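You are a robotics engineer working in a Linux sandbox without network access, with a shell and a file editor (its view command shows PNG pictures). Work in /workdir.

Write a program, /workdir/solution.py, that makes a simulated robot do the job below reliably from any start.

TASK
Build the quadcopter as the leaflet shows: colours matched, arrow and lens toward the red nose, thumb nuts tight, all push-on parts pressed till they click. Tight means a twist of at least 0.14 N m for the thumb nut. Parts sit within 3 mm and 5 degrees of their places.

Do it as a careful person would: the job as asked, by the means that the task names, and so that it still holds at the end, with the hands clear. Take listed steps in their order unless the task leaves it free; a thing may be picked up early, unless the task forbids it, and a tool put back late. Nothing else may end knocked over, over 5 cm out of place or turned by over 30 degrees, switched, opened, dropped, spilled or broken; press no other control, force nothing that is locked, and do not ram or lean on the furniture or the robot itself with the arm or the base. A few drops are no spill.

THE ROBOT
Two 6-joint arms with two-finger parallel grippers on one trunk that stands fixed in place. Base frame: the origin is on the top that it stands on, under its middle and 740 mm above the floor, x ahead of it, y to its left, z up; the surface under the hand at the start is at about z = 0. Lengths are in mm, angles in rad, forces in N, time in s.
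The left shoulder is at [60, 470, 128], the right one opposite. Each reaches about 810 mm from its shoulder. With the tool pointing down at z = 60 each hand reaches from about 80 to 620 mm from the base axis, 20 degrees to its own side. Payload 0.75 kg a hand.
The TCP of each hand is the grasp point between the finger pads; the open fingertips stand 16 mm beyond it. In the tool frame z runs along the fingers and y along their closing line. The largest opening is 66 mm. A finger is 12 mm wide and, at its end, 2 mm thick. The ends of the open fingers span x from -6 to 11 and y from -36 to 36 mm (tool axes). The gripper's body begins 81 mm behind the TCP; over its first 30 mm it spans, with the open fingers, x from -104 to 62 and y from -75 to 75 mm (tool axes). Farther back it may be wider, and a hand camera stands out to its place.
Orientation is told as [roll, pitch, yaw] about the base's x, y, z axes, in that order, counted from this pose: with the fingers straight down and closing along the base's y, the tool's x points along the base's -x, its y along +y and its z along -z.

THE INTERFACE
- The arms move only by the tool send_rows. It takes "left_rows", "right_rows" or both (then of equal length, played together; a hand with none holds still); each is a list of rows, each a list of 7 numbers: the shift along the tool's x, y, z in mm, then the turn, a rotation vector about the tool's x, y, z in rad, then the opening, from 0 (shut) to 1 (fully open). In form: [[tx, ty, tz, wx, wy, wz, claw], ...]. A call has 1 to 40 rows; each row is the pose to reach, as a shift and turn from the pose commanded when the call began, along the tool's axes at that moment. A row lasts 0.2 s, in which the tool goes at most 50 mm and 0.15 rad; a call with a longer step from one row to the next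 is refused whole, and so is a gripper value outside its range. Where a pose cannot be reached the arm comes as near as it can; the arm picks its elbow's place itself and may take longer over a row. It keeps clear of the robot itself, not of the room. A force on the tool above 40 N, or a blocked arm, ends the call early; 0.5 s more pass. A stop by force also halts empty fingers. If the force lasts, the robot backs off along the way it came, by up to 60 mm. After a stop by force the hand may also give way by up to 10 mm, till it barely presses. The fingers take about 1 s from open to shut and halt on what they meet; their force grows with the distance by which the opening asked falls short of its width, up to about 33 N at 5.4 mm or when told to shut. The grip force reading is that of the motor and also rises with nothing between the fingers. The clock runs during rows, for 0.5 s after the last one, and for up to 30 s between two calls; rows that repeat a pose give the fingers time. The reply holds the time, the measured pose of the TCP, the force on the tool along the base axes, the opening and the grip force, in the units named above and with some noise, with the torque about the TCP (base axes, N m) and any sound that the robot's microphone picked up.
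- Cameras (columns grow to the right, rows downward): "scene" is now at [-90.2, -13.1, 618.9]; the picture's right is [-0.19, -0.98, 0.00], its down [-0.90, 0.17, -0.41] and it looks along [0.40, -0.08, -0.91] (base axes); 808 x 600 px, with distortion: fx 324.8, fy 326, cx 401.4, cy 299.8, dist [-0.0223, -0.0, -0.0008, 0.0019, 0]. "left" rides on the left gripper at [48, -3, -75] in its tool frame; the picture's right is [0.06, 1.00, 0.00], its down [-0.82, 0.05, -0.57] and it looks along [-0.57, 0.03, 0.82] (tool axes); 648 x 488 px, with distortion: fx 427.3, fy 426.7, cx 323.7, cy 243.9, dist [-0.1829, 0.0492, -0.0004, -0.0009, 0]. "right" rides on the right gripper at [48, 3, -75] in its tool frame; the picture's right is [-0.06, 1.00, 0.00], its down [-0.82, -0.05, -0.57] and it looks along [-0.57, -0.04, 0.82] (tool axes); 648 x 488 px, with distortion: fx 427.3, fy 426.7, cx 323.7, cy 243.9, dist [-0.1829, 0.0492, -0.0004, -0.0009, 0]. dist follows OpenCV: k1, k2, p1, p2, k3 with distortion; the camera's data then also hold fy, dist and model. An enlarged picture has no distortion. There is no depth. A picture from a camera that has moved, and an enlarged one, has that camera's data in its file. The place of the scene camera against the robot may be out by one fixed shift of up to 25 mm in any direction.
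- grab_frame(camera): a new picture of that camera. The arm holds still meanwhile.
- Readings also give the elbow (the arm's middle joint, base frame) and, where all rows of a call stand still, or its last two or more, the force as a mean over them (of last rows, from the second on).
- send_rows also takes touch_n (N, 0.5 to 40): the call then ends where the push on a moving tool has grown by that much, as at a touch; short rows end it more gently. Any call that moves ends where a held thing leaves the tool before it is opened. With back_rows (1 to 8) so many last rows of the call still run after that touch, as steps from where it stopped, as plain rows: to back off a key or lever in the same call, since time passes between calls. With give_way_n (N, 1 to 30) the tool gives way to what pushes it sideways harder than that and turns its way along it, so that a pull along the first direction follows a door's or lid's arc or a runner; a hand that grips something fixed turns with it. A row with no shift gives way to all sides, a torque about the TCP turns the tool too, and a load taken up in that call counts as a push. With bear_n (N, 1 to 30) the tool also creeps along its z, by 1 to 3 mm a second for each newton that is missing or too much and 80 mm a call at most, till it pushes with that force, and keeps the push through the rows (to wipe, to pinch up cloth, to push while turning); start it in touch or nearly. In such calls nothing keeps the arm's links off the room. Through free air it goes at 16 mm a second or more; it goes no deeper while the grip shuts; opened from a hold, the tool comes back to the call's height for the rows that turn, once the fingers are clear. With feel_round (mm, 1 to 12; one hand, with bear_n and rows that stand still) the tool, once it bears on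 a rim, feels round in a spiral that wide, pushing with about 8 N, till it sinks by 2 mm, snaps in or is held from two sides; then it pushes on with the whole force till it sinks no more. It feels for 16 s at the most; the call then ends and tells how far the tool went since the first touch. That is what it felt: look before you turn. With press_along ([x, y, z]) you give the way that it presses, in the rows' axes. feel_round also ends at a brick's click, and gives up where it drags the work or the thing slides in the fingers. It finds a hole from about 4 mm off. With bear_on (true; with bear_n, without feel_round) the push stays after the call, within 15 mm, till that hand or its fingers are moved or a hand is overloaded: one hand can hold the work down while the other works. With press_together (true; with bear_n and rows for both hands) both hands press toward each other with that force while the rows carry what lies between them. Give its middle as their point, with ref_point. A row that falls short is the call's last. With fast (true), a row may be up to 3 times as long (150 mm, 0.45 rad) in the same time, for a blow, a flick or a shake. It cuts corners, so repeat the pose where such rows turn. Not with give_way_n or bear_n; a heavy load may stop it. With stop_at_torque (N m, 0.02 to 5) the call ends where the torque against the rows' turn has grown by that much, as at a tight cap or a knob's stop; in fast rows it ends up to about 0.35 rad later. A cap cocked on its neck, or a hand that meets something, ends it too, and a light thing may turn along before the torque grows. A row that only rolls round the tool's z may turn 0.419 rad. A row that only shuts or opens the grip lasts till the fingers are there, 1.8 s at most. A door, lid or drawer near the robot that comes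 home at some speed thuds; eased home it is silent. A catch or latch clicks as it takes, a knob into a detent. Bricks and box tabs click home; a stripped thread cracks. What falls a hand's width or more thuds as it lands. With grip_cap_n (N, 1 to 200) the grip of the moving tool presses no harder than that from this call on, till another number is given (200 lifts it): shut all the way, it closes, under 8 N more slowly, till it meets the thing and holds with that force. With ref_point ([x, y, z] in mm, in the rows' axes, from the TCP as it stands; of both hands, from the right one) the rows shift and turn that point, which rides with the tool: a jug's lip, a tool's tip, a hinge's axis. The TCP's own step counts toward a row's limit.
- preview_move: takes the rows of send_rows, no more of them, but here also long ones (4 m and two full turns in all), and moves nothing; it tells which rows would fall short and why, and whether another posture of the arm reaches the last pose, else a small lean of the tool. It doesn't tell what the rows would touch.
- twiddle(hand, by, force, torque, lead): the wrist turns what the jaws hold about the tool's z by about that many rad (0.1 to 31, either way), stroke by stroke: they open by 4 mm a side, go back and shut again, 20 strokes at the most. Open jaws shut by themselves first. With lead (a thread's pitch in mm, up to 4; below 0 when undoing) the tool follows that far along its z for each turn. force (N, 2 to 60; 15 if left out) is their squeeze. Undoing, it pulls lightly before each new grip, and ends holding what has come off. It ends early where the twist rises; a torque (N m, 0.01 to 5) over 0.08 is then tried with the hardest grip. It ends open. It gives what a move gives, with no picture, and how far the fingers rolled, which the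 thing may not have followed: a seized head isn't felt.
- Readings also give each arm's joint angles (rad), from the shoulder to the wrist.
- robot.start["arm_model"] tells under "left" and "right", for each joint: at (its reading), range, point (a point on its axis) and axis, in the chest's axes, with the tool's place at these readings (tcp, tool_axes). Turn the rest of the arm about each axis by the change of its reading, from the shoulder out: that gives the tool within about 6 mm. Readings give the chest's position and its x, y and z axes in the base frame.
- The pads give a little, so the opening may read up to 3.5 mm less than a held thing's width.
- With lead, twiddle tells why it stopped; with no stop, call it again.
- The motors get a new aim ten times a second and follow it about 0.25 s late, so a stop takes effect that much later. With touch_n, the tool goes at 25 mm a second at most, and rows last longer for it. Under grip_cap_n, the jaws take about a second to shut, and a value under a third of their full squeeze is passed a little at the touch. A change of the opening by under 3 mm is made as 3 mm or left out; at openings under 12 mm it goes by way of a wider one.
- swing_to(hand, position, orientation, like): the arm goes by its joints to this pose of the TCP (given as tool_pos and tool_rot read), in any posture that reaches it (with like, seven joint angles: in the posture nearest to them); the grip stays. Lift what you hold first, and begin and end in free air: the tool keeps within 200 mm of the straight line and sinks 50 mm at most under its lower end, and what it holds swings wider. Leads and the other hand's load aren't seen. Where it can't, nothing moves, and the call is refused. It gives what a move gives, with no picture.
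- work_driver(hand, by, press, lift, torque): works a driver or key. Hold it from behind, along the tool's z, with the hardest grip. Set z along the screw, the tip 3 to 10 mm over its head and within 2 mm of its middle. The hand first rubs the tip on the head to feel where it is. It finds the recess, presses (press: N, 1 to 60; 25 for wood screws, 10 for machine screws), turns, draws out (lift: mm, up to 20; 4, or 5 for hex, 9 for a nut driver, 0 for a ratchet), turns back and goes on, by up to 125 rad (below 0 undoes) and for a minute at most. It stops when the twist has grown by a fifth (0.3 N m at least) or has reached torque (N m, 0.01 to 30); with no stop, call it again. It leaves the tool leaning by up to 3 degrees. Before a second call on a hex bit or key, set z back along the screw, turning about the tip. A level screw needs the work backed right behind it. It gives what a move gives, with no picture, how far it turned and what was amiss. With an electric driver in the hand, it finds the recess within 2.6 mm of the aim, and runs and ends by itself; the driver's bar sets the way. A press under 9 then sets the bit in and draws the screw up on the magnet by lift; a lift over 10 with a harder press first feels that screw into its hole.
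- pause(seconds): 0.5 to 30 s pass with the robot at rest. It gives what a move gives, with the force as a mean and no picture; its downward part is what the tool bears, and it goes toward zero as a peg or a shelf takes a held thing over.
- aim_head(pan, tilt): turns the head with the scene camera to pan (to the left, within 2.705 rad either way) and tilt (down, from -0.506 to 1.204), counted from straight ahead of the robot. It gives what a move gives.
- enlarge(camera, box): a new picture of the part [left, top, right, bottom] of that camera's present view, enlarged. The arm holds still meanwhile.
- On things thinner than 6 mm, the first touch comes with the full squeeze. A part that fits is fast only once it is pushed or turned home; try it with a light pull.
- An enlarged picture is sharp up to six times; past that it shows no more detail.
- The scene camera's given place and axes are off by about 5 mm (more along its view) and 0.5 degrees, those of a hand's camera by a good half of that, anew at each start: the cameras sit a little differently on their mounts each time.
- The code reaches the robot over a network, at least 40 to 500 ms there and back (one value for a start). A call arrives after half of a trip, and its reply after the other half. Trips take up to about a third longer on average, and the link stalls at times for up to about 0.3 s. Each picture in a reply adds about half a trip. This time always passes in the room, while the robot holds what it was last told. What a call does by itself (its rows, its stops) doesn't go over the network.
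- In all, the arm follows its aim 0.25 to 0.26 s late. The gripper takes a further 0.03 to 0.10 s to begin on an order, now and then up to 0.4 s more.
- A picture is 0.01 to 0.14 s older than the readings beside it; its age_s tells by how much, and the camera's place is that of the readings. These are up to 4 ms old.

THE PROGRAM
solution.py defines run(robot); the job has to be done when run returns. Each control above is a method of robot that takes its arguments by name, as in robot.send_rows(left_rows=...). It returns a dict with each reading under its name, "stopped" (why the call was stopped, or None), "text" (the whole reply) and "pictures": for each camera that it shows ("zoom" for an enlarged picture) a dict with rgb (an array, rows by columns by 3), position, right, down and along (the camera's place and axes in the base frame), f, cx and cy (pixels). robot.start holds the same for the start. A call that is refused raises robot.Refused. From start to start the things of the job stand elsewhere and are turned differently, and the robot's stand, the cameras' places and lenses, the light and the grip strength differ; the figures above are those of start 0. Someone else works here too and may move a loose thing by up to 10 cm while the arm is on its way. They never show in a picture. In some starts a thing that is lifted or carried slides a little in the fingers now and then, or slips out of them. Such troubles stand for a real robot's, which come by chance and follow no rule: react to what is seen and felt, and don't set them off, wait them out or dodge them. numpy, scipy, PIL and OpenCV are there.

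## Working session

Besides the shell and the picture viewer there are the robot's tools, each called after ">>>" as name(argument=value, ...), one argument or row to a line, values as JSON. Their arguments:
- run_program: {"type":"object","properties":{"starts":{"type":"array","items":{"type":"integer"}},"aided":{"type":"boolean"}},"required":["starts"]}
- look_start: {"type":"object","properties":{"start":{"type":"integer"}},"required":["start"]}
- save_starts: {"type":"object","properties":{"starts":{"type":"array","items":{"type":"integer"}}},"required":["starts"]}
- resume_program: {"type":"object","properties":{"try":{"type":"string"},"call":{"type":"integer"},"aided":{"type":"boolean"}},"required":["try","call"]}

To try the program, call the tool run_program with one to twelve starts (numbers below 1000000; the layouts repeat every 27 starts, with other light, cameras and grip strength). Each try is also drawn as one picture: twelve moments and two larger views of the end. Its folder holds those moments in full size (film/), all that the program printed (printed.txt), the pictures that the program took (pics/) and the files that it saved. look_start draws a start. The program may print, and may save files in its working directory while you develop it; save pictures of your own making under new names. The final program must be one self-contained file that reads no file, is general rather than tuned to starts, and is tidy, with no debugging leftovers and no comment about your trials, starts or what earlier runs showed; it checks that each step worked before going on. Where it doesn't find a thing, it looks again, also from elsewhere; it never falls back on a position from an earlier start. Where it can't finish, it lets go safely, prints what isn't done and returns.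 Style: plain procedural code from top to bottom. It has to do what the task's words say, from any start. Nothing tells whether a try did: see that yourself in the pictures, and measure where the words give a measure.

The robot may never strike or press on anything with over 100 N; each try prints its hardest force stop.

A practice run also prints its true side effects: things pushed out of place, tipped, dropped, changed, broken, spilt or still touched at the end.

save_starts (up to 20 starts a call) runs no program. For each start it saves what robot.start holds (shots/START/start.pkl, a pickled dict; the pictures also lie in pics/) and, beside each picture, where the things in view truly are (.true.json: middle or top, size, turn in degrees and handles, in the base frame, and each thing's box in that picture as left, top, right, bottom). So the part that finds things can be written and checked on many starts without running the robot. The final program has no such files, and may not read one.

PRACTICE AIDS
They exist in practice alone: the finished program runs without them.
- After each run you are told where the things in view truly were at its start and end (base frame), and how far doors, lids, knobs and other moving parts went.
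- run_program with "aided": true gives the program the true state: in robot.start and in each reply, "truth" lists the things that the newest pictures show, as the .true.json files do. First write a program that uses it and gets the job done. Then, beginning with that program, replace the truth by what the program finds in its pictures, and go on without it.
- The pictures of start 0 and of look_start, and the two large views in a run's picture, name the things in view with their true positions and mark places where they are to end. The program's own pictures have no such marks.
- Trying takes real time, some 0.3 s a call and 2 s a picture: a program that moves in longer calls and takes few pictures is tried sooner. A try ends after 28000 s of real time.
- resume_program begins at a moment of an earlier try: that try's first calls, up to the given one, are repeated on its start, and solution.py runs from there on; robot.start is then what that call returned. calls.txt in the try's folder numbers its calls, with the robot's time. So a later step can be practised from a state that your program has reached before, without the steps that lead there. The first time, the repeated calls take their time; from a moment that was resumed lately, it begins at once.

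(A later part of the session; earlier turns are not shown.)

```bash
cd /workdir/dev; cat j_plan.py k_act.py l_fit.py l_nut.py
```

```text
# ---------------------------------------------------------------- planning

CELL, CORNER_OF_MAP, MAP_SIZE = 2.0, np.array([-160.0, -840.0]), (840, 500)
LEAFLET_GRID = np.stack(np.meshgrid(np.arange(400, 700, 6.0), np.arange(-360, 361, 6.0), 0.0), -1)[:, :, 0]
LEAFLET_HEIGHT, LEAFLET_LEAN = 270.0, 0.42
POLE = (20.0, 0.0)
# per kind: where the fingertips go (x, z), the width between them, and the turns of the hand that will do
ROUND = np.arange(12) * PI / 6
GRIPS = dict(body=(0, 2, 59.6, (0, PI)), arm=(17.8, 1.5, 18.1, (0, PI)), deck=(4, 4.8, 35.7, (0, PI)),
             nut=(0, 5, 19.6, ROUND), controller=(0, 6.5, 30, ROUND[::3]), canopy=(0, 5, 42, ROUND[::3]),
             battery=(0, 13, 29.8, (0, PI)), camera=(0, 8, 20, (0, PI)), antenna=(0, 37, 13.7, ROUND),
             propeller=(0, 3, 14.9, (0, PI, 0.35, -0.35, PI + 0.35, PI - 0.35)))


def note_free_mat(w, shot):
    """Marks the mat that a picture shows at the back of the table; the leaflet stands on the rest."""
    seen = apply(inv(shot["camera"]), LEAFLET_GRID)
    rays = np.clip(seen[..., :2] / np.maximum(seen[..., 2:], 1), -1.3, 1.3)
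    pixels = (to_pixels(shot["pics"][0], rays) / 2).astype(np.float32)
    w["free"] |= cv2.remap(shot["mat"].astype(np.uint8), pixels, None, cv2.INTER_NEAREST)


def cells(points):
    return np.clip(np.round((points[..., :2] - CORNER_OF_MAP) / CELL), 0, np.array(MAP_SIZE[::-1]) - 1).astype(np.int32)


def height_maps(w, *but):
    """The heights of all that stands on the table, widened by a small, a middling and a large margin."""
    heights = np.zeros(MAP_SIZE, np.float32)
    shapes = [apply(part["pose"], s["points"]) for part in lying(w, *but) for s in part["solids"]]
    shapes += [drum(56, 0, 30, *POLE), drum(34, 0, 900, *POLE)]
    shapes += [drum(r, 0, z, *SHOULDER[hand][:2]) for hand in HANDS for r, z in ((104, 25), (70, 200))]
    for points in sorted(shapes, key=lambda points: points[:, 2].max()):
        cv2.fillConvexPoly(heights, cv2.convexHull(cells(points)), float(points[:, 2].max()))
    covered = 1 - cv2.morphologyEx(w["free"], cv2.MORPH_OPEN, np.ones((3, 3)))
    covered = cv2.morphologyEx(covered, cv2.MORPH_OPEN, np.ones((25, 9)))
    covered *= covered[:, [36]]
    col, row = cells(LEAFLET_GRID).transpose(2, 0, 1)
    leaflet = np.zeros_like(heights)
    leaflet[row, col] = np.minimum(np.cumsum(covered, 1) * 6 / LEAFLET_LEAN, LEAFLET_HEIGHT) * covered
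    heights = np.maximum(heights, cv2.dilate(leaflet, np.ones((11, 11))))
    return np.array([cv2.dilate(heights, cv2.getStructuringElement(cv2.MORPH_ELLIPSE, (n, n))) for n in (3, 7, 15)])


def hand_points(opening):
    """Points on the fingers, the rail, the camera block and the wrist, in the tool's frame."""
    grid = np.mgrid[0:1:4j, 0:1:2j, 0:1:12j].reshape(3, -1).T
    low, high = np.array([(-1, 0, 16), (9.5, 2, 16)]), np.array([(-28, 0, -60), (24, 50, -60)])
    across = np.c_[grid[:, :2], np.zeros(len(grid))]
    tip, root = (ends[0] + across * (ends[1] - ends[0]) for ends in (low, high))
    finger = tip + (root - tip) * grid[:, 2:] ** 1.5 + (0, opening / 2, 0)
    boxes = [np.mgrid[x0:x1:6j, -y:y:7j, z0:z1:2j].reshape(3, -1).T
             for x0, x1, y, z0, z1 in ((-34, 34, 78, -62, -110), (-104, -34, 26, -70, -120), (34, 62, 24, -70, -100),
                                       (-35, 35, 35, -160, -230))]
    return np.vstack([finger, finger * (1, -1, 1), *boxes])


def strain(hand, tool):
    """What a pose costs the arm: nothing in the middle of its range, infinitely much beyond it."""
    wrist, joints = wrist_of(hand, tool), joints_for(hand, tool)
    room = np.minimum(joints - JOINT_LOW, JOINT_HIGH - joints)
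    if norm(wrist) > 594 or room.min() < 0.12 or joints[4] < 0.3 or abs(joints[3]) > 2 or norm(wrist[:2]) < 150:
        return np.inf
    return (max(norm(wrist) - 520, 0) / 50) ** 2 + (max(215 - norm(wrist[:2]), 0) / 30) ** 2 + max(0.4 - room.min(), 0) * 4


def crowding(maps, points):
    """What it costs that the points come near other things."""
    col, row = cells(points).T
    return np.inf if points[:, 2].min() < 0.4 else (maps[:, row, col] > points[:, 2]).any(1) @ (30, 3, 0.7)


def is_upright(pose):
    return pose[2, 2] > 0.9


def holds(part, pose, loose):
    """The ways to take a part: (cost, the tool's pose in the part's frame); loose ones do for carrying only."""
    x, z, width, yaws = GRIPS[part["kind"]]
    found = []
    if not is_upright(pose):
        for lean in (-0.92, -0.79, -0.66):
            for yaw in (0, PI):
                found.append((abs(lean + 0.79), shift(x, 0, 41) @ turn(0, lean, 0) @ turn(0, 0, yaw) @ FINGERS_DOWN @ shift(2 * UP - TIP)))
        return found
    for yaw in yaws:
        for lean in (0, 0.17, -0.17, 0.35, -0.35):
            for cant in (0, 0.14, -0.14) if loose else (0,):
                rise = 5 * abs(lean) + (width / 2 + 8) * abs(cant)
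                height = max(z, 1.5 + rise) if loose else z + rise
                cost = 12 * lean ** 2 + 2 * abs(lean) + 25 * abs(cant) + (part["kind"] == "propeller") * abs(np.sin(yaw))
                found.append((cost, shift(x, 0, height) @ turn(0, 0, yaw) @ turn(cant, lean, 0) @ FINGERS_DOWN @ shift(-TIP)))
    return found


def clear_opening(part):
    return min(GRIPS[part["kind"]][2] + 13, FULL_OPENING)


def pose_cost(maps, hand, tool, points):
    cost = strain(hand, tool)
    return cost + crowding(maps, apply(tool, points)) if cost < np.inf else cost


def takings(maps, part, pose, loose):
    """The feasible ways to take a part at this pose: (cost, hand, hold), the cheapest first."""
    points = hand_points(clear_opening(part))
    ways = [(cost + pose_cost(maps, hand, pose @ hold, points), hand, hold) for cost, hold in holds(part, pose, loose) for hand in HANDS]
    return sorted((way for way in ways if way[0] < np.inf), key=lambda way: way[0])


def carryings(maps, part, ways, goals):
    """Each of these takings with each goal that it can bring the part to: (cost, hand, hold, goal)."""
    points = hand_points(GRIPS[part["kind"]][2] + 4)
    plans = [(cost + pose_cost(maps, hand, goal @ hold, points), hand, hold, goal) for cost, hand, hold in ways for goal in goals]
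    return sorted((plan for plan in plans if plan[0] < np.inf), key=lambda plan: plan[0])


def direct_plans(maps, part, pose, goals):
    """The ways to bring a part from this pose straight to one of its seats; maps: with and without the drone."""
    if not is_upright(pose):
        return []
    return carryings(maps[1], part, takings(maps[0], part, pose, False)[:16], goals)


def stretch(hand, places):
    """A rough cost of working at these places."""
    reach = norm(np.asarray(places)[..., :2] - SHOULDER[hand][:2], axis=-1)
    return (np.maximum(reach - 470, 0) / 60) ** 2 + (np.maximum(250 - reach, 0) / 40) ** 2


def footprint(site, points):
    """How far the points on the table lie outside the finished drone at this site."""
    x, y = np.abs(apply(inv(site), points)[..., :2]).T
    along = np.clip((x + y) / 2, 0, 78)
    return np.minimum(np.hypot(x - along, y - along) - 14, np.hypot(np.maximum(x - 72, 0), y) - 26)


def on_site(site, part):
    return footprint(site, apply(part["pose"], np.vstack([s["points"][::3] for s in part["solids"]]))).min() < 20


def site_cost(site):
    """How awkward the drone is to work on there."""
    motors = np.array([apply(site @ corner, (STUD_CIRCLE + MOTOR_REACH, 0, 0)) for corner in CORNERS])
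    studs = (motors + site[:3, 3]) / 2
    trays = apply(site, [(-85, 0, 0), (-48, 0, 0), (0, 0, 0), (47, 0, 0)])
    places = np.vstack([motors, studs, trays])
    near_pole = np.maximum(135 - norm(places[:, :2] - POLE, axis=1), 0) / 15
    either = np.minimum(*(stretch(hand, places) for hand in HANDS))
    return (near_pole ** 2).sum() + either.sum() + 0.25 * sum(stretch(hand, places).sum() for hand in HANDS)


def choose_sites(w):
    """Places to build the drone, the best first: in reach of both hands and with little to clear away."""
    sites = [w["body"]["pose"]] + [shift(x, y) @ turn(0, 0, yaw) for x in range(190, 261, 14) for y in range(-45, 46, 15)
                                   for yaw in np.arange(24) * PI / 12]
    costs = np.array([site_cost(site) for site in sites]) - 1.5 * (np.arange(len(sites)) == 0)
    fair = [k for k in np.argsort(costs)[:200]]
    fair.sort(key=lambda k: costs[k] + 1.2 * sum(on_site(sites[k], part) for part in lying(w, w["body"])))
    return [sites[k] for k in fair]


def free_spots(w, maps, part, hands, goal):
    """A few roomy spots on the table from which the part can go on to its goal."""
    spots = np.mgrid[110:470:20, -480:481:20, 0:1].reshape(3, -1).T.astype(float)
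    col, row = cells(spots).T
    room = cv2.distanceTransform((maps[0] == 0).astype(np.uint8), cv2.DIST_L2, 3)[row, col] * CELL
    room = np.minimum(room, footprint(w["site"], spots) - 8) - min(part["radius"], 60)
    cost = (np.min([stretch(hand, spots) for hand in hands], 0) + np.maximum(45 - room, 0) ** 2 / 300
            + np.min([stretch(hand, spots) + stretch(hand, goal[:3, 3]) for hand in HANDS], 0)
            + norm(spots - part["pose"][:3, 3], axis=1) / 600 + np.where(room < 10, np.inf, 0))
    chosen = []
    while len(chosen) < 4 and cost.min() < np.inf:
        chosen.append(spots[cost.argmin()])
        cost[norm(spots - chosen[-1], axis=1) < 50] = np.inf
    return chosen


def relay_plans(w, maps, part, goals):
    """The ways to lay a part down upright elsewhere, with what the rest of its way would cost added."""
    ways, plans = takings(maps[0], part, part["pose"], True)[:10], []
    for spot in free_spots(w, maps[0], part, {hand for _, hand, _ in ways}, goals[0]) if ways else []:
        rest = part["upright"] if part["kind"] != "antenna" else np.eye(4)
        for yaw in np.arange(8) * PI / 4:
            pose = shift(spot) @ turn(0, 0, yaw) @ rest
            first = carryings(maps[0], part, ways, [pose])
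            second = direct_plans(maps, part, pose, goals) if first else []
            if second:
                plans.append((first[0][0] + second[0][0], *first[0][1:]))
    return sorted(plans, key=lambda plan: plan[0])


# ---------------------------------------------------------------- handling

# waist's turn toward the middle, distance from the shoulder, lean outward
LOOKOUTS = [(-0.26, 420, 0.61), (0.44, 420, 0.61), (1.08, 430, 0.61), (1.36, 270, 0.61), (0.61, 260, 0.52), (-0.17, 260, 0.52)]


def name_of(part):
    return (part["colour"] + " ") * (part["kind"] in ("arm", "propeller")) + part["kind"]


def middle_of(part):
    return apply(part["pose"], part["middle"])


def survey(w):
    for hand in HANDS:
        make_room_for(w, hand)
        for inward, reach, tilt in LOOKOUTS:
            goal = station(hand, inward, reach, 330, tilt, 2.9)
            follow(w, hand, leg(hand, w["aim"][hand], goal, False), FULL_OPENING)
            shot = take_shot(w, hand)
            take_stock(w, shot)
            note_free_mat(w, shot)


def look_at(w, hand, part):
    return take_shot(w, hand, middle_of(part), part["radius"] + 14)


def check_neighbours(w, shot, part):
    for other in lying(w, part):
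        if norm(middle_of(other) - middle_of(part)) < 130 and in_view(shot, middle_of(other)):
            observe(w, shot, other, 10)


def squared(part, grip):
    """The grip as the flat fingers allow it: the gripped faces parallel to them and midway between them."""
    x, z = GRIPS[part["kind"]][:2]
    across = grip[:3, :3] @ part["across"]
    pinch = apply(grip, (x, 0, z))
    return shift(pinch * (1, 0, 1)) @ turn(np.cross(across, (0, 1, 0))) @ shift(-pinch) @ grip


def fit_grip(w, shot, part):
    """Measures how the held part sits in the fingers; gives the fit's quality."""
    pose = shot["tool"] @ squared(part, part["grip"])
    others = in_the_way(w, shot, part)
    spread = [4, 0.3, 4, 0.005, 0.12, 0.08 if part["kind"] == "propeller" else 0.005]
    found, quality, count, _ = fit(shot["pics"][:1], shot["camera"], part["solids"], pose, spread, others, (20, 10, 5), shot["tool"])
    found, quality, count, _ = fit(shot["pics"], shot["camera"], part["solids"], found, spread, others, (8, 4), shot["tool"], pose)
    say('grip', name_of(part), 'q', quality, count, 'change', deg(gap(part["grip"], inv(shot["tool"]) @ found)))  #D
    part["grip"] = inv(shot["tool"]) @ found
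    return quality


def gripping(w, hand, kind):
    return -4.5 < w["reply"][hand + "_opening"] - GRIPS[kind][2] < 2.5


def pick(w, hand, part, hold):
    make_room_for(w, hand)
    travel(w, hand, within_reach(hand, part["pose"] @ hold @ shift(0, 0, -75)), FULL_OPENING)
    shot = look_at(w, hand, part)
    before = inv(shot["camera"]) @ part["pose"]  #D
    ok = observe(w, shot, part, 15)
    say('look1', name_of(part), ok, deg(gap(before, inv(shot["camera"]) @ part["pose"])))  #D
    dbg_pic(shot, 'look1', [(part["solids"], part["pose"])])  #D
    if not ok:
        raise Setback(f"the {name_of(part)} is not where it was")
    check_neighbours(w, shot, part)
    clear = 8 + min(16 - apply(inv(hold), part["solids"][0]["points"])[:, 2].min(), 22) if is_upright(part["pose"]) else 22
    move_to(w, hand, part["pose"] @ hold @ shift(0, 0, -clear - 14), clear_opening(part))
    move_to(w, hand, part["pose"] @ hold @ shift(0, 0, -clear))
    shot = look_at(w, hand, part)
    before = inv(shot["camera"]) @ part["pose"]  #D
    ok = observe(w, shot, part)
    say('look2', name_of(part), ok, deg(gap(before, inv(shot["camera"]) @ part["pose"])), 'tool off', deg(gap(true_tool(w, hand), part["pose"] @ hold @ shift(0, 0, -clear))))  #D
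    dbg_pic(shot, 'look2', [(part["solids"], part["pose"])])  #D
    if not ok:
        raise Setback(f"the {name_of(part)} is not where it was")
    miss = steer(w, hand, TIP, part["pose"] @ hold, 0.9, 5)
    say('at grip, miss', miss, deg(gap(true_tool(w, hand), part["pose"] @ hold)))  #D
    set_jaws(w, hand, 0)
    say('closed', w["reply"][hand + "_opening"], w["reply"][hand + "_grasp_force"], 'width', GRIPS[part["kind"]][2])  #D
    tool = true_tool(w, hand)
    part["across"] = unit(hold[:3, 1] * (1, 1, 0))
    part["grip"] = squared(part, inv(tool) @ part["pose"])
    part.update(pose=None, place="hand")
    w["held"][hand] = part
    move_to(w, hand, within_reach(hand, shift(0, 0, 45) @ tool))
    shot = take_shot(w, hand, apply(true_tool(w, hand) @ part["grip"], part["middle"]), part["radius"] + 8)
    fit_grip(w, shot, part)
    say('off nominal', deg(gap(inv(hold), part["grip"])), 'opening', w["reply"][hand + "_opening"])  #D
    dbg_pic(shot, 'held', [(part["solids"], shot["tool"] @ part["grip"])])  #D


def let_go(w, hand, part, rise=40):
    set_jaws(w, hand, clear_opening(part))
    w["held"][hand] = None
    tool = true_tool(w, hand)
    sink(w, hand, TIP, -min(rise, 25) * tool[:3, 2], 5)
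    move_to(w, hand, within_reach(hand, tool @ shift(0, 0, -rise)))


def set_down(w, hand, part, goal):
    tool = goal @ inv(part["grip"])
    travel(w, hand, within_reach(hand, shift(0, 0, 40) @ tool))
    move_to(w, hand, shift(0, 0, 12) @ tool)
    point = apply(part["grip"], part["middle"])
    steer(w, hand, point, shift(0, 0, 4) @ tool, 3, 8)
    sink(w, hand, point, -7 * UP)
    pose = true_tool(w, hand) @ part["grip"]
    say('set down', deg(gap(goal, pose)))  #D
    let_go(w, hand, part, 55)
    part["place"] = "table"
    put_on_map(w, part, pose, shift(-goal[:3, 3] * (1, 1, 0)) @ goal, spread=(5, 5, 0.15, 0.003, 0.003, 0.1))
    shot = look_at(w, hand, part)
    ok = observe(w, shot, part, 10)
    say('after set down', ok, deg(gap(pose, part["pose"])))  #D
    dbg_pic(shot, 'down', [(part["solids"], part["pose"])])  #D


def in_reach(w, hand, tool):
    """Asks the robot whether the hand gets there from above without meeting the robot itself."""
    back = inv(w["aim"][hand])
    poses = [back @ reading_for(w, hand, pose) for pose in (in_the_clear(hand, lifted(hand, tool)), lifted(hand, tool), tool)]
    rows = [[*pose[:3, 3].tolist(), *turn_of(pose).tolist(), 1.0] for pose in poses]
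    return "short" not in w["robot"].preview_move(**{hand + "_rows": rows})["text"]


# ---------------------------------------------------------------- fitting parts to the drone

# per kind: how far above its seat it first meets the drone, and the push that takes it home
ENTRY = dict(arm=(20.8, 3), deck=(11.8, 3), nut=(7.8, 3), controller=(4, 15), canopy=(13.2, 15), battery=(10, 15),
             camera=(4, 15), antenna=(8.1, 15), propeller=(8, 15))
DRONE_HEIGHT = 68.0
BESIDE = [(0, 0), (0, 0), (0, 0.9), (0, -0.9), (1, 0), (-1, 0), (0.9, 1.3), (-0.9, -1.3), (-0.9, 1.3), (0.9, -1.3)]


def fitted(w, *but):
    return [part for part in w["parts"] if part["place"] == "drone" and not any(part is other for other in but)]


def rebuild_drone(w):
    """Makes the body's model that of the drone as far as it is built."""
    w["body"]["solids"] = w["body"]["bare"] + [solid(apply(part["seat"], s["points"]), s["colour"])
                                               for part in fitted(w) for s in part["solids"]]


def fit_on_drone(w, shot, part, seat, spread, reaches=(8, 4)):
    """Measures where a part sits on the drone, starting from this seat; gives that and the fit's quality."""
    body = w["body"]
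    others = [(body["bare"], body["pose"]), *((other["solids"], body["pose"] @ other["seat"]) for other in fitted(w, part)),
              *in_the_way(w, shot, body)]
    pose = body["pose"] @ seat
    found, _, _, _ = fit(shot["pics"][:1], shot["camera"], part["solids"], pose, spread, others, reaches)
    found, quality, count, _ = fit(shot["pics"], shot["camera"], part["solids"], found, spread, others, (6, 4), prior=pose)
    return inv(body["pose"]) @ found, quality * min(1, count / 20)


def sight_seat(w, hand, part, base, seat, reach, wide=False):
    """Looks at the held part and its seat in one picture; gives the seat's pose."""
    body = w["body"]
    target = body["pose"] @ base.get("seat", np.eye(4)) @ seat
    held = true_tool(w, hand) @ part["grip"]
    shot = take_shot(w, hand, None if wide else (target[:3, 3] + apply(held, part["middle"])) / 2, part["radius"] + 22)
    if not wide:
        fit_grip(w, shot, part)
    before = inv(shot["camera"]) @ body["pose"]  #D
    ok = observe(w, shot, body, reach)
    say('drone', ok, deg(gap(before, inv(shot["camera"]) @ body["pose"])))  #D
    if base is not body:
        found, quality = fit_on_drone(w, shot, base, base["seat"], [1, 1, 0.5, 0.01, 0.01, 0.02])
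        say('base', quality, deg(gap(base["seat"], found)))  #D
        base["seat"] = found
    dbg_pic(shot, 'seat', [(body["solids"], body["pose"]), (part["solids"], shot["tool"] @ part["grip"])])  #D
    return body["pose"] @ base.get("seat", np.eye(4)) @ seat


def vantage(w, hand, part, tool, target):
    """A pose above and near this one from which the camera sees enough of the drone past the held part."""
    body, pic, choices = w["body"], w["lens"][hand], []
    rise = max(DRONE_HEIGHT + 14 - (tool @ part["grip"])[2, 3], 30)
    for x, y in np.mgrid[-70:71:35, -70:71:35].reshape(2, -1).T:
        pose = within_reach(hand, shift(x, y, rise) @ tool, 585)
        view = inv(pose @ w["mount"][hand])
        hiding = [(fingers(GRIPS[part["kind"]][2]), view @ pose), (part["solids"], view @ pose @ part["grip"])]
        rim = outline(pic, body["solids"], view @ body["pose"], hiding, 12)
        slopes = edge_slopes(view, body["pose"], rim["points"], rim["normals"], pic["f"])[2]
        cov = inv(slopes.T @ slopes + np.diag(1 / np.square([5, 5, 5, 0.01, 0.01, 0.1])))
        across = lever(target[:3, 3] - body["pose"][:3, 3])[:2]
        blur = np.sqrt(np.trace(across @ cov @ across.T))
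        choices.append((blur + 0.002 * np.hypot(x, y) + 0.3 * strain(hand, pose), blur, x, y, pose))
    say('vantage', min(choices, key=lambda choice: choice[0])[:4], choices[12][:2])  #D
    return min(choices, key=lambda choice: choice[0])[-1]


def line_up(w, hand, part, base, seat):
    """Brings the held part to just over its seat; gives the seat's pose."""
    mouth, body = ENTRY[part["kind"]][0], w["body"]
    target = body["pose"] @ base.get("seat", np.eye(4)) @ seat
    over = vantage(w, hand, part, target @ inv(part["grip"]), target)
    travel(w, hand, over)
    target = sight_seat(w, hand, part, base, seat, 0, True)
    tool = target @ inv(part["grip"])
    move_to(w, hand, within_reach(hand, shift(0, 0, over[2, 3] - tool[2, 3]) @ tool))
    move_to(w, hand, shift(0, 0, mouth + 11) @ target @ inv(part["grip"]))
    target = sight_seat(w, hand, part, base, seat, 0)
    say('over seat', deg(gap(shift(0, 0, mouth + 11) @ target, true_tool(w, hand) @ part["grip"])))  #D
    steer(w, hand, part["grip"][:3, 3], shift(0, 0, mouth + 2.5) @ target @ inv(part["grip"]), 0.5, 3)
    say('at mouth', deg(gap(shift(0, 0, mouth + 2.5) @ target, true_tool(w, hand) @ part["grip"])))  #D
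    return target


def height_over(w, hand, part, target):
    return (true_tool(w, hand) @ part["grip"])[2, 3] - target[2, 3]


def lower(w, hand, part, target):
    """Lowers the part step by step till it is held up; gives its height over the seat."""
    point = part["grip"][:3, 3]
    height = wanted = height_over(w, hand, part, target)
    while wanted > -3:
        wanted -= 1.7
        step_to(w, hand, point, target[:3, 3] + wanted * UP, free=wanted > ENTRY[part["kind"]][0] + 0.5)
        height = height_over(w, hand, part, target)
        say('   lower', wanted, deg(gap(target, true_tool(w, hand) @ part["grip"])))  #D
        if height - wanted > 2.6:
            press(w, hand, point, 4)
            before, height = height, height_over(w, hand, part, target)
            say('   nudge', deg(gap(target, true_tool(w, hand) @ part["grip"])))  #D
            if before - height < 0.8:
                break
            wanted = height
    return height


def slide_on(w, hand, part, base, seat, target, enough):
    """Lowers the part to within enough mm of its seat; where it is held up, it lifts it and tries beside."""
    for attempt, (x, y) in enumerate(BESIDE):
        if attempt:
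            point, free = part["grip"][:3, 3], min(height + 2.5, ENTRY[part["kind"]][0] + 2.5)
            step_to(w, hand, point, apply(true_tool(w, hand), point) + 2.5 * UP, free=False)
            if attempt % 2:
                doubt(w, w["body"], [1.5, 1.5, 0, 0, 0, 0.02])
                target = sight_seat(w, hand, part, base, seat, 0)
            steer(w, hand, point, target @ shift(x, y, free) @ inv(part["grip"]), 0.7, 3)
        height = lower(w, hand, part, target @ shift(x, y))
        say('attempt', attempt, 'height', height)  #D
        if height < enough:
            return target
    raise Setback(f"the {name_of(part)} does not go onto its seat")
# ---------------------------------------------------------------- turning the nuts

ROLL_END = 2.85


def roll(w, hand, angle, rate=0.4, **options):
    """Rolls the hand about the middle of its fingertips."""
    start, count = w["aim"][hand], int(abs(angle) / rate) + 1
    aims = [start @ shift(TIP) @ turn(0, 0, angle * k / count) @ shift(-TIP) for k in range(1, count + 1)]
    return send(w, hand, aims + aims[-1:] * 2, free=False, **options)


def grip_nut_anew(w, hand, nut):
    """Lets go of the nut, rolls back and takes it again, with the fingers beside the battery tray's wall."""
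    body = w["body"]
    press(w, hand, TIP, 0)
    set_jaws(w, hand, 25)
    sink(w, hand, TIP, 9 * UP, 5)
    across, now = yaw_of(inv(body["pose"]) @ true_tool(w, hand) @ FINGERS_DOWN), joint_reading(w, hand)[5]
    angles = np.linspace(-ROLL_END, PI - ROLL_END, 30) - now
    roll(w, hand, angles[np.abs(np.cos(across - angles)) < 0.55][0])
    doubt(w, body, [2, 2, 0, 0, 0, 0.05])
    shot = take_shot(w, hand)
    y = yaw_of(body["pose"])  #D
    ok = observe(w, shot, body)
    found, quality = fit_on_drone(w, shot, nut, nut["seat"], [0.2, 0.2, 1, 0.003, 0.003, 0.01])
    nut["seat"][2, 3] = found[2, 3]
    rebuild_drone(w)
    say('drone turned', ok, np.degrees(yaw_of(body['pose']) - y), 'nut', quality, found[2, 3] - DECK_TOP)  #D
    dbg_pic(shot, 'nut', [(body['solids'], body['pose'])])  #D
    tool = true_tool(w, hand)
    tips = apply(body["pose"], (*nut["seat"][:2, 3], DECK_TOP + 8))
    steer(w, hand, TIP, shift(tips) @ turn(0, 0, yaw_of(tool @ FINGERS_DOWN)) @ FINGERS_DOWN @ shift(-TIP), 0.7, 5)
    set_jaws(w, hand, 0)


def twist_on(w, hand):
    """The twist that the hand puts on the nut, from the torque reading and from how far the wrist trails."""
    lag = wrapped(joints_for(hand, w["aim"][hand])[5] - joint_reading(w, hand)[5])
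    return (w["reply"][hand + "_ft_torque"][2] + JOINT_STIFFNESS[5] * lag) / 2


def stroke(w, hand, brisk):
    """One stroke on the nut while pressing the drone to the mat; gives the greatest twist if it ended tight."""
    press(w, hand, TIP, 7)
    if brisk and not roll(w, hand, ROLL_END - joint_reading(w, hand)[5], stop_at_torque=0.18):
        press(w, hand, TIP, 7)
    twists = []
    while joint_reading(w, hand)[5] < ROLL_END - 0.1:
        if not gripping(w, hand, "nut"):
            return 0.0
        roll(w, hand, min(0.1 if twists else 0.3, ROLL_END - joint_reading(w, hand)[5]))
        twist = twist_on(w, hand)
        say('    twist', twist, 'j6', joint_reading(w, hand)[5], 'tip z', apply(true_tool(w, hand), TIP)[2] - DECK_TOP)  #D
        twists = twists + [twist] if twist > 0.14 or max(twists, default=0) > 0.2 else []
        if len(twists) > 2 and (min(twists[-2:]) > 0.27 or len(twists) > 11 or twist < max(twists) - 0.11):
            roll(w, hand, -twist / JOINT_STIFFNESS[5])
            return np.mean(sorted(twists)[-2:])
    return 0.0


def screw_down(w, hand, nut):
    """Runs a nut that sits on its stud down till it is tight."""
    for count in range(14):
        twist = stroke(w, hand, count < 5 and nut["seat"][2, 3] > DECK_TOP + 1.6)
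        say('stroke', count, 'twist', twist)  #D
        if twist > 0.22:
            return
        grip_nut_anew(w, hand, nut)
    raise Setback("a nut does not get tight")
```

```bash
cd /workdir/dev; cat dbg.py xlib.py x15b.py; echo ------; tail -25 x7.py; cat v.py off.py
```

```text
import pickle, time, os
np.set_printoptions(precision=2, suppress=True, linewidth=200)
DBG = dict(calls=0, n=0, f=None, t0=time.time())
def say(*a):
    if DBG['f'] is None: DBG['f'] = open('dbg.txt', 'w')
    print(f"[{DBG['calls']}]", *[np.round(x, 2) if isinstance(x, (float, np.floating)) else x for x in a], file=DBG['f'], flush=True)
class Proxy:
    def __init__(s, r): s.r = r; s.start = r.start; s.Refused = r.Refused
    def __getattr__(s, name):
        f = getattr(s.r, name)
        def call(**k):
            DBG['calls'] += 1
            out = f(**k)
            if out.get('truth'): DBG['truth'] = out['truth']
            if name not in ('grab_frame', 'enlarge'):
                import re
                odd = [l for l in out['text'].split('\n') if not re.match(r'(time|left_|right_|chest|head pan|truth|every row|left joints allow|right joints allow)', l) and l.strip()]
                if odd or out['stopped']: say(name, 'TEXT', out['stopped'], odd)
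            return out
        return call
def dbg_reply(w, hand, reply, expected):
    if DBG.get('verbose'):
        say('   ', hand[0], 'tip', apply(true_tool(w, hand), TIP), 'dq', (joint_reading(w, hand) - expected) * 1000, 'F', reply[hand + '_wrist_force'], 'T', reply[hand + '_ft_torque'], 'open', reply[hand + '_opening'], reply[hand + '_grasp_force'])
def dbg_pic(shot, tag, things=()):
    ims = []
    for pic in shot['pics']:
        I = np.ascontiguousarray(np.clip(pic['rgb'], 0, 255).astype(np.uint8)[:, :, ::-1])
        V = inv(shot['camera'])
        for k, (solids, T) in enumerate(things):
            r = outline(pic, solids, V @ T, [(s, V @ t) for j, (s, t) in enumerate(things) if j != k] + [(shot['jaws'], V @ shot['tool'])], 7)
            for q in to_pixels(pic, r['rays']): cv2.circle(I, (int(round(q[0] * 4)), int(round(q[1] * 4))), 4, ((255, 255, 0), (255, 0, 255), (0, 255, 255))[k % 3], -1, cv2.LINE_AA, 2)
        ims.append(cv2.resize(I, (648, 488), interpolation=cv2.INTER_AREA))
    cv2.imwrite(f"d{DBG['calls']:04d}_{tag}.jpg", np.hstack(ims), [cv2.IMWRITE_JPEG_QUALITY, 85])
def checkpoint(w, tag):
    say('CHECKPOINT', tag, 'cpu', round(time.process_time()), 'real', round(time.time() - DBG['t0']))
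    pickle.dump((DBG['calls'], {k: ({a: b for a, b in v.items() if a not in ('pictures', 'truth')} if k == 'reply' else v) for k, v in w.items() if k not in ('robot', 'lens')}), open(f"ck{DBG['calls']:04d}_{tag}.pkl", 'wb'))
def restore(robot, path):
    DBG['calls'], w = pickle.load(open(path, 'rb')); w['robot'] = robot
    w['lens'] = {h: picture(robot.r.grab_frame(camera=h)['pictures'][h]) for h in HANDS}; DBG['calls'] += 2
    return w
def deg(step): return np.r_[step[:3], np.degrees(step[3:])]
def dump(w, shot, tag):
    s = dict(shot, pics=[dict(p, rgb=p['rgb'].astype(np.uint8)) for p in shot['pics']])
    pickle.dump((s, {k: v for k, v in w.items() if k not in ('robot', 'lens', 'reply')}), open(f"s{DBG['calls']:04d}_{tag}.pkl", 'wb'))
def seats_of(w, kind, k=None):
    body = w['body']; P = lambda kd: [p for p in w['parts'] if p['kind'] == kd]
    deck = P('deck')[0]
    if kind == 'arm': return body, [CORNERS[k] @ shift(48, 0, 8)]
    if kind == 'deck': return body, [shift(0, 0, 17)]
    if kind == 'nut': return body, [CORNERS[k] @ shift(48, 0, 21) @ turn(0, 0, a) for a in ROUND]
    if kind == 'propeller': return [p for p in P('arm') if p.get('corner') == k][0], [shift(62, 0, 28.2) @ turn(0, 0, a) for a in ROUND]
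    x = dict(controller=0, canopy=0, battery=-48, camera=47, antenna=-85)[kind]
    turns = dict(canopy=ROUND[::3], battery=(0, PI), antenna=ROUND).get(kind, (0,))
    return deck, [shift(x, 0, 4) @ turn(0, 0, a) for a in turns]
def both_maps(w, part): return height_maps(w, part), height_maps(w, part, w['body'])
def relay(w, part, goals):
    t = time.time(); plans = relay_plans(w, both_maps(w, part), part, goals)
    say('===== relay', name_of(part), [(round(float(c), 1), h, g[:2, 3].round().tolist()) for c, h, _, g in plans[:2]], round(time.time() - t))
    c, h, hold, goal = plans[0]
    pick(w, h, part, hold); set_down(w, h, part, goal); checkpoint(w, 'relay')
def prepare(w):
    body = w['body']; t = time.time(); sites = choose_sites(w); w['site'] = sites[0]
    say('site', w['site'][:2, 3], np.degrees(yaw_of(w['site'])), site_cost(w['site']), round(time.time() - t))
    for part in lying(w, body):
        if on_site(w['site'], part): relay(w, part, [shift(0, 0, 20) @ w['site'] @ turn(0, 0, a) for a in ROUND[::3]])
    if norm(w['site'] - body['pose']) > 5:
        maps = height_maps(w, body)
        c, h, hold, goal = carryings(maps, body, takings(maps, body, body['pose'], True), [w['site']])[0]
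        pick(w, h, body, hold); set_down(w, h, body, goal)
    checkpoint(w, 'prepared')
def do(w, kind, k=None, push=None, stay=False):
    body = w['body']; base, seats = seats_of(w, kind, k)
    B = body['pose'] @ base.get('seat', np.eye(4)); goals = [B @ s for s in seats]
    options = []
    for part in w['parts']:
        if part['kind'] == kind and part['place'] == 'table' and (kind not in ('arm', 'propeller') or part['colour'] == CORNER_COLOURS[k]):
            if not is_upright(part['pose']): relay(w, part, goals)
            options += [(*p, part) for p in direct_plans(both_maps(w, part), part, part['pose'], goals)[:1]]
    c, h, hold, goal, part = min(options, key=lambda o: o[0])
    say('=====', name_of(part), round(c, 1), h, 'lean', np.degrees(np.arccos(-hold[2, 2])))
    seat = inv(B) @ goal; part['corner'] = k
    pick(w, h, part, hold)
    target = line_up(w, h, part, base, seat)
    checkpoint(w, 'mouth')
    if stay: return h, target, seat
    def off(): return deg(gap(target, true_tool(w, h) @ part['grip']))
    target = slide_on(w, h, part, base, seat, target, 1.5)
    for f in push or (ENTRY[kind][1],):
        press(w, h, TIP, f); say('pressed', f, off(), w['reply'][h + '_wrist_force'])
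    press(w, h, TIP, 0); say('released', off())
    let_go(w, h, part, 45)
    check(w, h, part, base, seat)
def check(w, h, part, base, seat):
    body = w['body']
    part.update(place='drone', seat=base.get('seat', np.eye(4)) @ seat); rebuild_drone(w)
    shot = take_shot(w, h, apply(body['pose'] @ part['seat'], part['middle']), part['radius'] + 14)
    doubt(w, body, [1.5, 1.5, 0, 0, 0, .02]); ok = observe(w, shot, body)
    found, q = fit_on_drone(w, shot, part, part['seat'], [.4, .4, 3, .04, .04, .04])
    say('CHECK', name_of(part), ok, 'q', q, 'off seat', deg(gap(part['seat'], found)))
    part['seat'] = fit_on_drone(w, shot, part, part['seat'], [.3, .3, .1, .002, .002, .015])[0]; rebuild_drone(w)
    dbg_pic(shot, 'check', [(body['solids'], body['pose'])])
    checkpoint(w, 'done')
def do_nut(w, k):
    body = w['body']
    h, target, seat = do(w, 'nut', k, stay=True); part = w['held'][h]
    slide_on(w, h, part, body, seat, target, 4.6)
    part.update(place='drone', seat=shift(0, 0, 3.8) @ seat); w['held'][h] = None; rebuild_drone(w)
    screw_down(w, h, part)
    press(w, h, TIP, 0); set_jaws(w, h, 25); sink(w, h, TIP, 12 * UP, 5); move_to(w, h, shift(0, 0, 35) @ true_tool(w, h))
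    check(w, h, part, body, seat)
def run(robot):
    robot = Proxy(robot); w = restore(robot, RESUME); body = w['body']
    for p in fitted(w): p['seat'] = seats_of(w, p['kind'], p['corner'])[1][0]
    rebuild_drone(w)
    for k in range(4): do_nut(w, k)
    h, target, seat = do(w, 'controller', stay=True); part = w['held'][h]
    say('lowered', lower(w, h, part, target))
    for f in (6, 10, 14, 18, 22, 26):
        press(w, h, TIP, f); say('pressed', f, deg(gap(target, true_tool(w, h) @ part['grip'])), w['reply'][h + '_wrist_force'])
    press(w, h, TIP, 0); let_go(w, h, part, 45); check(w, h, part, seats_of(w, 'controller')[0], seat)
------
    def off(): return deg(gap(target, true_tool(w, h) @ part['grip']))
    say('lowered to', lower(w, h, part, target))
    for f in push or (ENTRY[kind][1],):
        press(w, h, TIP, f); say('pressed', f, off(), w['reply'][h + '_wrist_force'])
    press(w, h, TIP, 0); say('released', off())
    let_go(w, h, part, 45)
    check(w, h, part, base, seat)
def check(w, h, part, base, seat):
    body = w['body']
    part.update(place='drone', seat=base.get('seat', np.eye(4)) @ seat); rebuild_drone(w)
    shot = take_shot(w, h, apply(body['pose'] @ part['seat'], part['middle']), part['radius'] + 14)
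    doubt(w, body, [1.5, 1.5, 0, 0, 0, .02]); ok = observe(w, shot, body)
    found, q = fit_on_drone(w, shot, part, part['seat'], [3, 3, 3, .05, .05, .05])
    say('CHECK', name_of(part), ok, 'q', q, 'off seat', deg(gap(part['seat'], found)))
    part['seat'] = found; rebuild_drone(w)
    dbg_pic(shot, 'check', [(body['solids'], body['pose'])])
    checkpoint(w, 'done')
def run(robot):
    robot = Proxy(robot)
    w = new_world(robot)
    for h in HANDS: follow(w, h, leg(h, w['aim'][h], station(h, 0, 280, 260), False))
    survey(w); checkpoint(w, 'survey')
    prepare(w)
    for k in range(4): do(w, 'arm', k)
    do(w, 'deck')
import sys,glob,cv2,numpy as np,os
# v.py RUN pat [pat...] : stack debug pictures
run=sorted(glob.glob(f'/workdir/runs/{sys.argv[1]}*'))[-1]
F=[f for p in sys.argv[2:] for f in sorted(glob.glob(f'{run}/d*{p}*.jpg'))]
I=[]
for f in F:
    a=cv2.imread(f)
    if a.shape[1]<1296: a=np.hstack([a,a*0])
    a=cv2.resize(a,None,fx=.7,fy=.7,interpolation=cv2.INTER_AREA) if len(F)>2 else a
    cv2.putText(a,os.path.basename(f),(4,16),0,.55,(0,0,0),3); cv2.putText(a,os.path.basename(f),(4,16),0,.55,(255,255,255),1); I.append(a)
c=2 if len(I)>2 else 1
while len(I)%c: I.append(I[0]*0)
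cv2.imwrite('/tmp/m.png',np.vstack([np.hstack(I[i:i+c]) for i in range(0,len(I),c)]))
import sys; sys.path.insert(0,"/workdir/dev")
import pickle,glob,time,json
exec(''.join(open('/workdir/dev/'+f).read() for f in ('a_geo.py','b_solid.py','c_colour.py','c_see.py','d_kin.py','e_parts.py','f_find.py','g_map.py','h_world.py','i_move.py','j_plan.py','k_act.py','dbg.py')))
from mont import mont
np.set_printoptions(precision=2,suppress=True,linewidth=170)
def camT(p):
    T=np.eye(4); R=np.array([p['right'],p['down'],p['along']]).T; u,_,v=np.linalg.svd(R); T[:3,:3]=u@v; T[:3,3]=p['position']; return T
def toolT(r,h):
    T=np.eye(4); T[:3,:3]=Rotation.from_euler('xyz',r[h+'_tool_rot']).as_matrix()@np.diag([-1.,1,-1]); T[:3,3]=r[h+'_tool_pos']; return T
def draw(pic,solids,T,others=(),img=None,col=(255,255,0)):
    I=np.ascontiguousarray(np.clip(pic['rgb'],0,255).astype(np.uint8)[:,:,::-1]) if img is None else img
    r=outline(pic,solids,T,others,3)
    for q in to_pixels(pic,r['rays']): cv2.circle(I,(int(round(q[0]*4)),int(round(q[1]*4))),3,col,-1,cv2.LINE_AA,2)
    return I
NAMES={'drone body':'body','motor arm':'arm','top deck':'deck','flight controller':'controller','canopy':'canopy','battery pack':'battery','drone camera':'camera','antenna':'antenna','propeller':'propeller','thumb nut':'nut'}
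def truth_of(L):
    out=[]
    for e in L:
        for t in e['truth'] or []:
            if t['name'] in NAMES and not any(o['name']==t['name'] and np.hypot(*np.subtract(o['centre'],t['centre'])[:2])<3 for o in out): out.append(t)
    return out
def mounts(L):
    M={}
    for e in L[:2]:
        h=e['cam']; a=picture(e['pic']); a['gain']=white_balance(a['rgb']); N=inv(camT(e['pic']))@toolT(e['r'],h)
        T,q,n,_=fit([a],np.eye(4),fingers(66,'black'),N,[3,3,3,.004,.004,.004],(),(40,25,14,6,3)); M[h]=inv(T)
    return M
def shot_of(e,M):
    h=e['cam']; a=picture(e['pic']); a['gain']=white_balance(a['rgb']); tool=toolT(e['r'],h)
    F=fingers(e['r'][h+'_opening'])
    return dict(pics=[a],camera=tool@M[h],hidden=hidden_pixels(a,[(F,inv(M[h]))]),tool=tool,others=[(F,tool)])
PARTS=[new_part(k,c) for k,c,n in KIT]
```

```bash
cd /workdir/runs/032_start0; ls | head -100 | tr '\n' ' '; echo; awk -F'[][]' '$2>=820' dbg.txt | cut -c1-260 | head -120
```

```text
calls.txt ck0461_mouth.pkl ck0581_done.pkl ck0609_mouth.pkl ck0821_done.pkl ck0845_mouth.pkl d0439_look1.jpg d0443_look2.jpg d0449_held.jpg d0452_seat.jpg d0456_seat.jpg d0475_nut.jpg d0490_nut.jpg d0500_nut.jpg d0511_nut.jpg d0522_nut.jpg d0553_nut.jpg d0581_check.jpg d0584_look1.jpg d0588_look2.jpg d0595_held.jpg d0597_seat.jpg d0601_seat.jpg d0623_nut.jpg d0636_nut.jpg d0648_nut.jpg d0660_nut.jpg d0672_nut.jpg d0696_nut.jpg d0720_nut.jpg d0744_nut.jpg d0768_nut.jpg d0794_nut.jpg d0821_check.jpg d0824_look1.jpg d0828_look2.jpg d0834_held.jpg d0836_seat.jpg d0840_seat.jpg d0853_seat.jpg d0871_seat.jpg d0894_nut.jpg d0909_nut.jpg dbg.txt film film.png pics printed.txt solution.py 
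[821]   observe body 0.42 [-0.75  0.05  0.16 -0.01  0.15 -0.6 ]
[821] CHECK nut True q 0.68 off seat [ 0.01  0.09 -0.18 -0.53 -0.67 -0.1 ]
[821] CHECKPOINT done cpu 8 real 454
[821] ===== nut 0.0 right lean 0.0
[824]   observe nut 0.68 [-0.15 -0.3   0.97 -0.18 -0.11  1.58]
[824] look1 nut True [-0.27  0.15 -0.06 -0.02  0.79 -1.19]
[824]   observe antenna 0.94 [-0.51 -1.18  0.04  0.09  0.09 -1.21]
[828]   observe nut 0.59 [-0.61  0.3   0.19  0.1   0.4  -2.18]
[828] look2 nut True [ 0.25 -0.38 -0.11  0.01 -0.58  0.81] tool off [ 0.21 -0.51 -0.15 -0.12 -0.11 -1.  ]
[830] at grip, miss [0.73 0.04 0.35] [ 0.77 -0.01  0.34  0.21  0.16  0.1 ]
[831] closed 18.8 33.0 width 19.6
[834] grip nut q 0.62 313 change [ 0.18  0.05  0.62  0.03  0.49 -0.  ]
[834] off nominal [-0.73  0.05 -0.01  0.03  0.47 -0.  ] opening 18.8
[834] vantage (np.float64(0.13758222529589872), np.float64(0.06758222529589872), np.int64(0), np.int64(-35)) (np.float64(0.16026206294219664), np.float64(0.06961927412178052))
[836]   observe body 0.38 [-0.09 -0.14  0.42 -0.14 -0.47 -0.  ]
[836] drone False [ 0.  0.  0.  0.  0. -0.]
[840] grip nut q 0.63 166 change [-2.   -0.04  0.63 -0.02 -6.45 -0.01]
[840]   observe body 0.28 [-0.28 -0.3  -0.11 -0.   -0.6   0.45]
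[840] drone False [ 0.  0.  0. -0.  0. -0.]
[840] over seat [ 0.58 -0.93  1.79 -6.09 -1.57 -0.03]
[845] at mouth [-0.49 -0.21  0.02 -0.02  0.2  -0.16]
[845] CHECKPOINT mouth cpu 9 real 472
[846]    lower 8.62 [ 0.21  0.71  9.09  0.32 -0.03 -0.2 ]
[847]    lower 6.92 [ 0.11 -0.2   7.1   0.32 -0.03 -0.2 ]
[848]    lower 5.22 [ 0.28  0.1   7.07  0.59 -0.21 -0.12]
[849]    lower 3.52 [ 0.45  0.6   7.04  1.09 -0.4  -0.16]
[850]    nudge [ 0.43  0.5   7.04  1.34 -0.44  0.34]
[850] attempt 0 height 7.04
[853] grip nut q 0.6 192 change [0.66 0.   0.38 0.01 2.73 0.02]
[853]   observe body 0.23 [-0.07 -0.4   0.2   0.4  -0.85  0.44]
[853] drone False [ 0.  0.  0.  0. -0.  0.]
[856]    lower 8.46 [-0.4   0.15  9.26 -0.43 -0.35 -0.01]
[857]    lower 6.76 [-0.13  0.28  6.87 -0.57 -0.26 -0.06]
[858]    lower 5.06 [-0.05  1.4   6.43 -0.24 -0.43 -0.02]
[859]    lower 3.36 [ 0.05  1.69  6.32 -0.01 -0.45 -0.09]
[860]    nudge [ 0.06  1.94  6.31  0.12 -0.48 -0.09]
[860] attempt 1 height 6.31
[865]    lower 5.87 [ 0.34  0.14  7.16  0.04 -0.01  0.06]
[866]    lower 4.17 [ 0.71  0.86  6.53  0.36 -0.18  0.04]
[867]    lower 2.47 [ 0.74  1.23  6.5   0.79 -0.27  0.03]
[868]    nudge [ 0.77  1.31  6.49  0.98 -0.35  0.01]
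[868] attempt 2 height 6.49
[871] grip nut q 0.61 219 change [ 0.23  0.01  0.01  0.    1.08 -0.01]
[871]   observe body 0.23 [-0.12 -0.18 -0.05  0.27 -0.78  0.53]
[871] drone False [ 0.  0.  0. -0. -0. -0.]
[874]    lower 7.83 [ 0.23  0.1   7.93 -0.54  0.18  0.09]
[875]    lower 6.13 [ 0.57  0.47  7.41 -0.35  0.1   0.08]
[876]    lower 4.43 [ 0.41  0.41  6.5  -0.22  0.01  0.08]
[877]    lower 2.73 [ 0.56  1.03  6.27  0.09 -0.1   0.06]
[878]    nudge [ 0.69  1.63  6.15  0.34 -0.17  0.06]
[878] attempt 3 height 6.15
[882]    lower 6.08 [ 0.17  0.71  6.86  0.31 -0.36 -0.13]
[883]    lower 4.38 [ 0.05  0.13  4.27  0.43 -0.33 -0.07]
[884]    lower 2.68 [-0.1   0.17  3.25  0.56 -0.43 -0.08]
[885]    lower 0.98 [-0.08  0.27  3.14  0.81 -0.49 -0.09]
[886]    lower -0.72 [-0.11  0.59  3.    1.37 -0.67  0.  ]
[887]    nudge [-0.11  0.59  3.    1.37 -0.67  0.  ]
[887] attempt 4 height 3.0
[889] stroke 0 twist 0.0
[894]   observe body 0.42 [ 0.31  0.06  0.16  0.04 -0.06 -0.07]
[894] drone turned True -0.07 nut 0.66 5.27
[904] stroke 1 twist 0.0
[909]   observe body 0.43 [-0.04  0.06  0.02  0.07  0.12 -0.21]
[909] drone turned True -0.2 nut 0.7 4.79
[919] send_rows TEXT stopped in row 2 (right hand): the force on the tool passed its limit at 40 N (the readings are from after the stop); the commanded pose is now the measured one ['stops so far: 1, the hardest at 40 N', 'stopped in row 2 (right hand): the f
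[919] Traceback (most recent call last):
```

```bash
cd /workdir/dev; python v.py 032 0836 0840 0853 0894 0909 0821; tail -15 ../runs/032_start0/calls.txt | cut -c1-300; ls ../runs/032_start0/film
```

```text
905 1350.1 s send_rows
906 1351.5 s send_rows
907 1353.0 s send_rows
908 1357.2 s send_rows
909 1357.6 s grab_frame
910 1359.2 s send_rows
911 1360.5 s send_rows
912 1361.8 s send_rows
913 1363.1 s send_rows
914 1364.3 s send_rows
915 1365.6 s send_rows
916 1366.8 s send_rows
917 1368.1 s send_rows
918 1369.3 s send_rows
919 1370.7 s send_rows
00_616s.png
01_650s.png
02_724s.png
03_763s.png
04_847s.png
05_893s.png
06_991s.png
07_1045s.png
08_1159s.png
09_1221s.png
10_1357s.png
11_1371s.png
```

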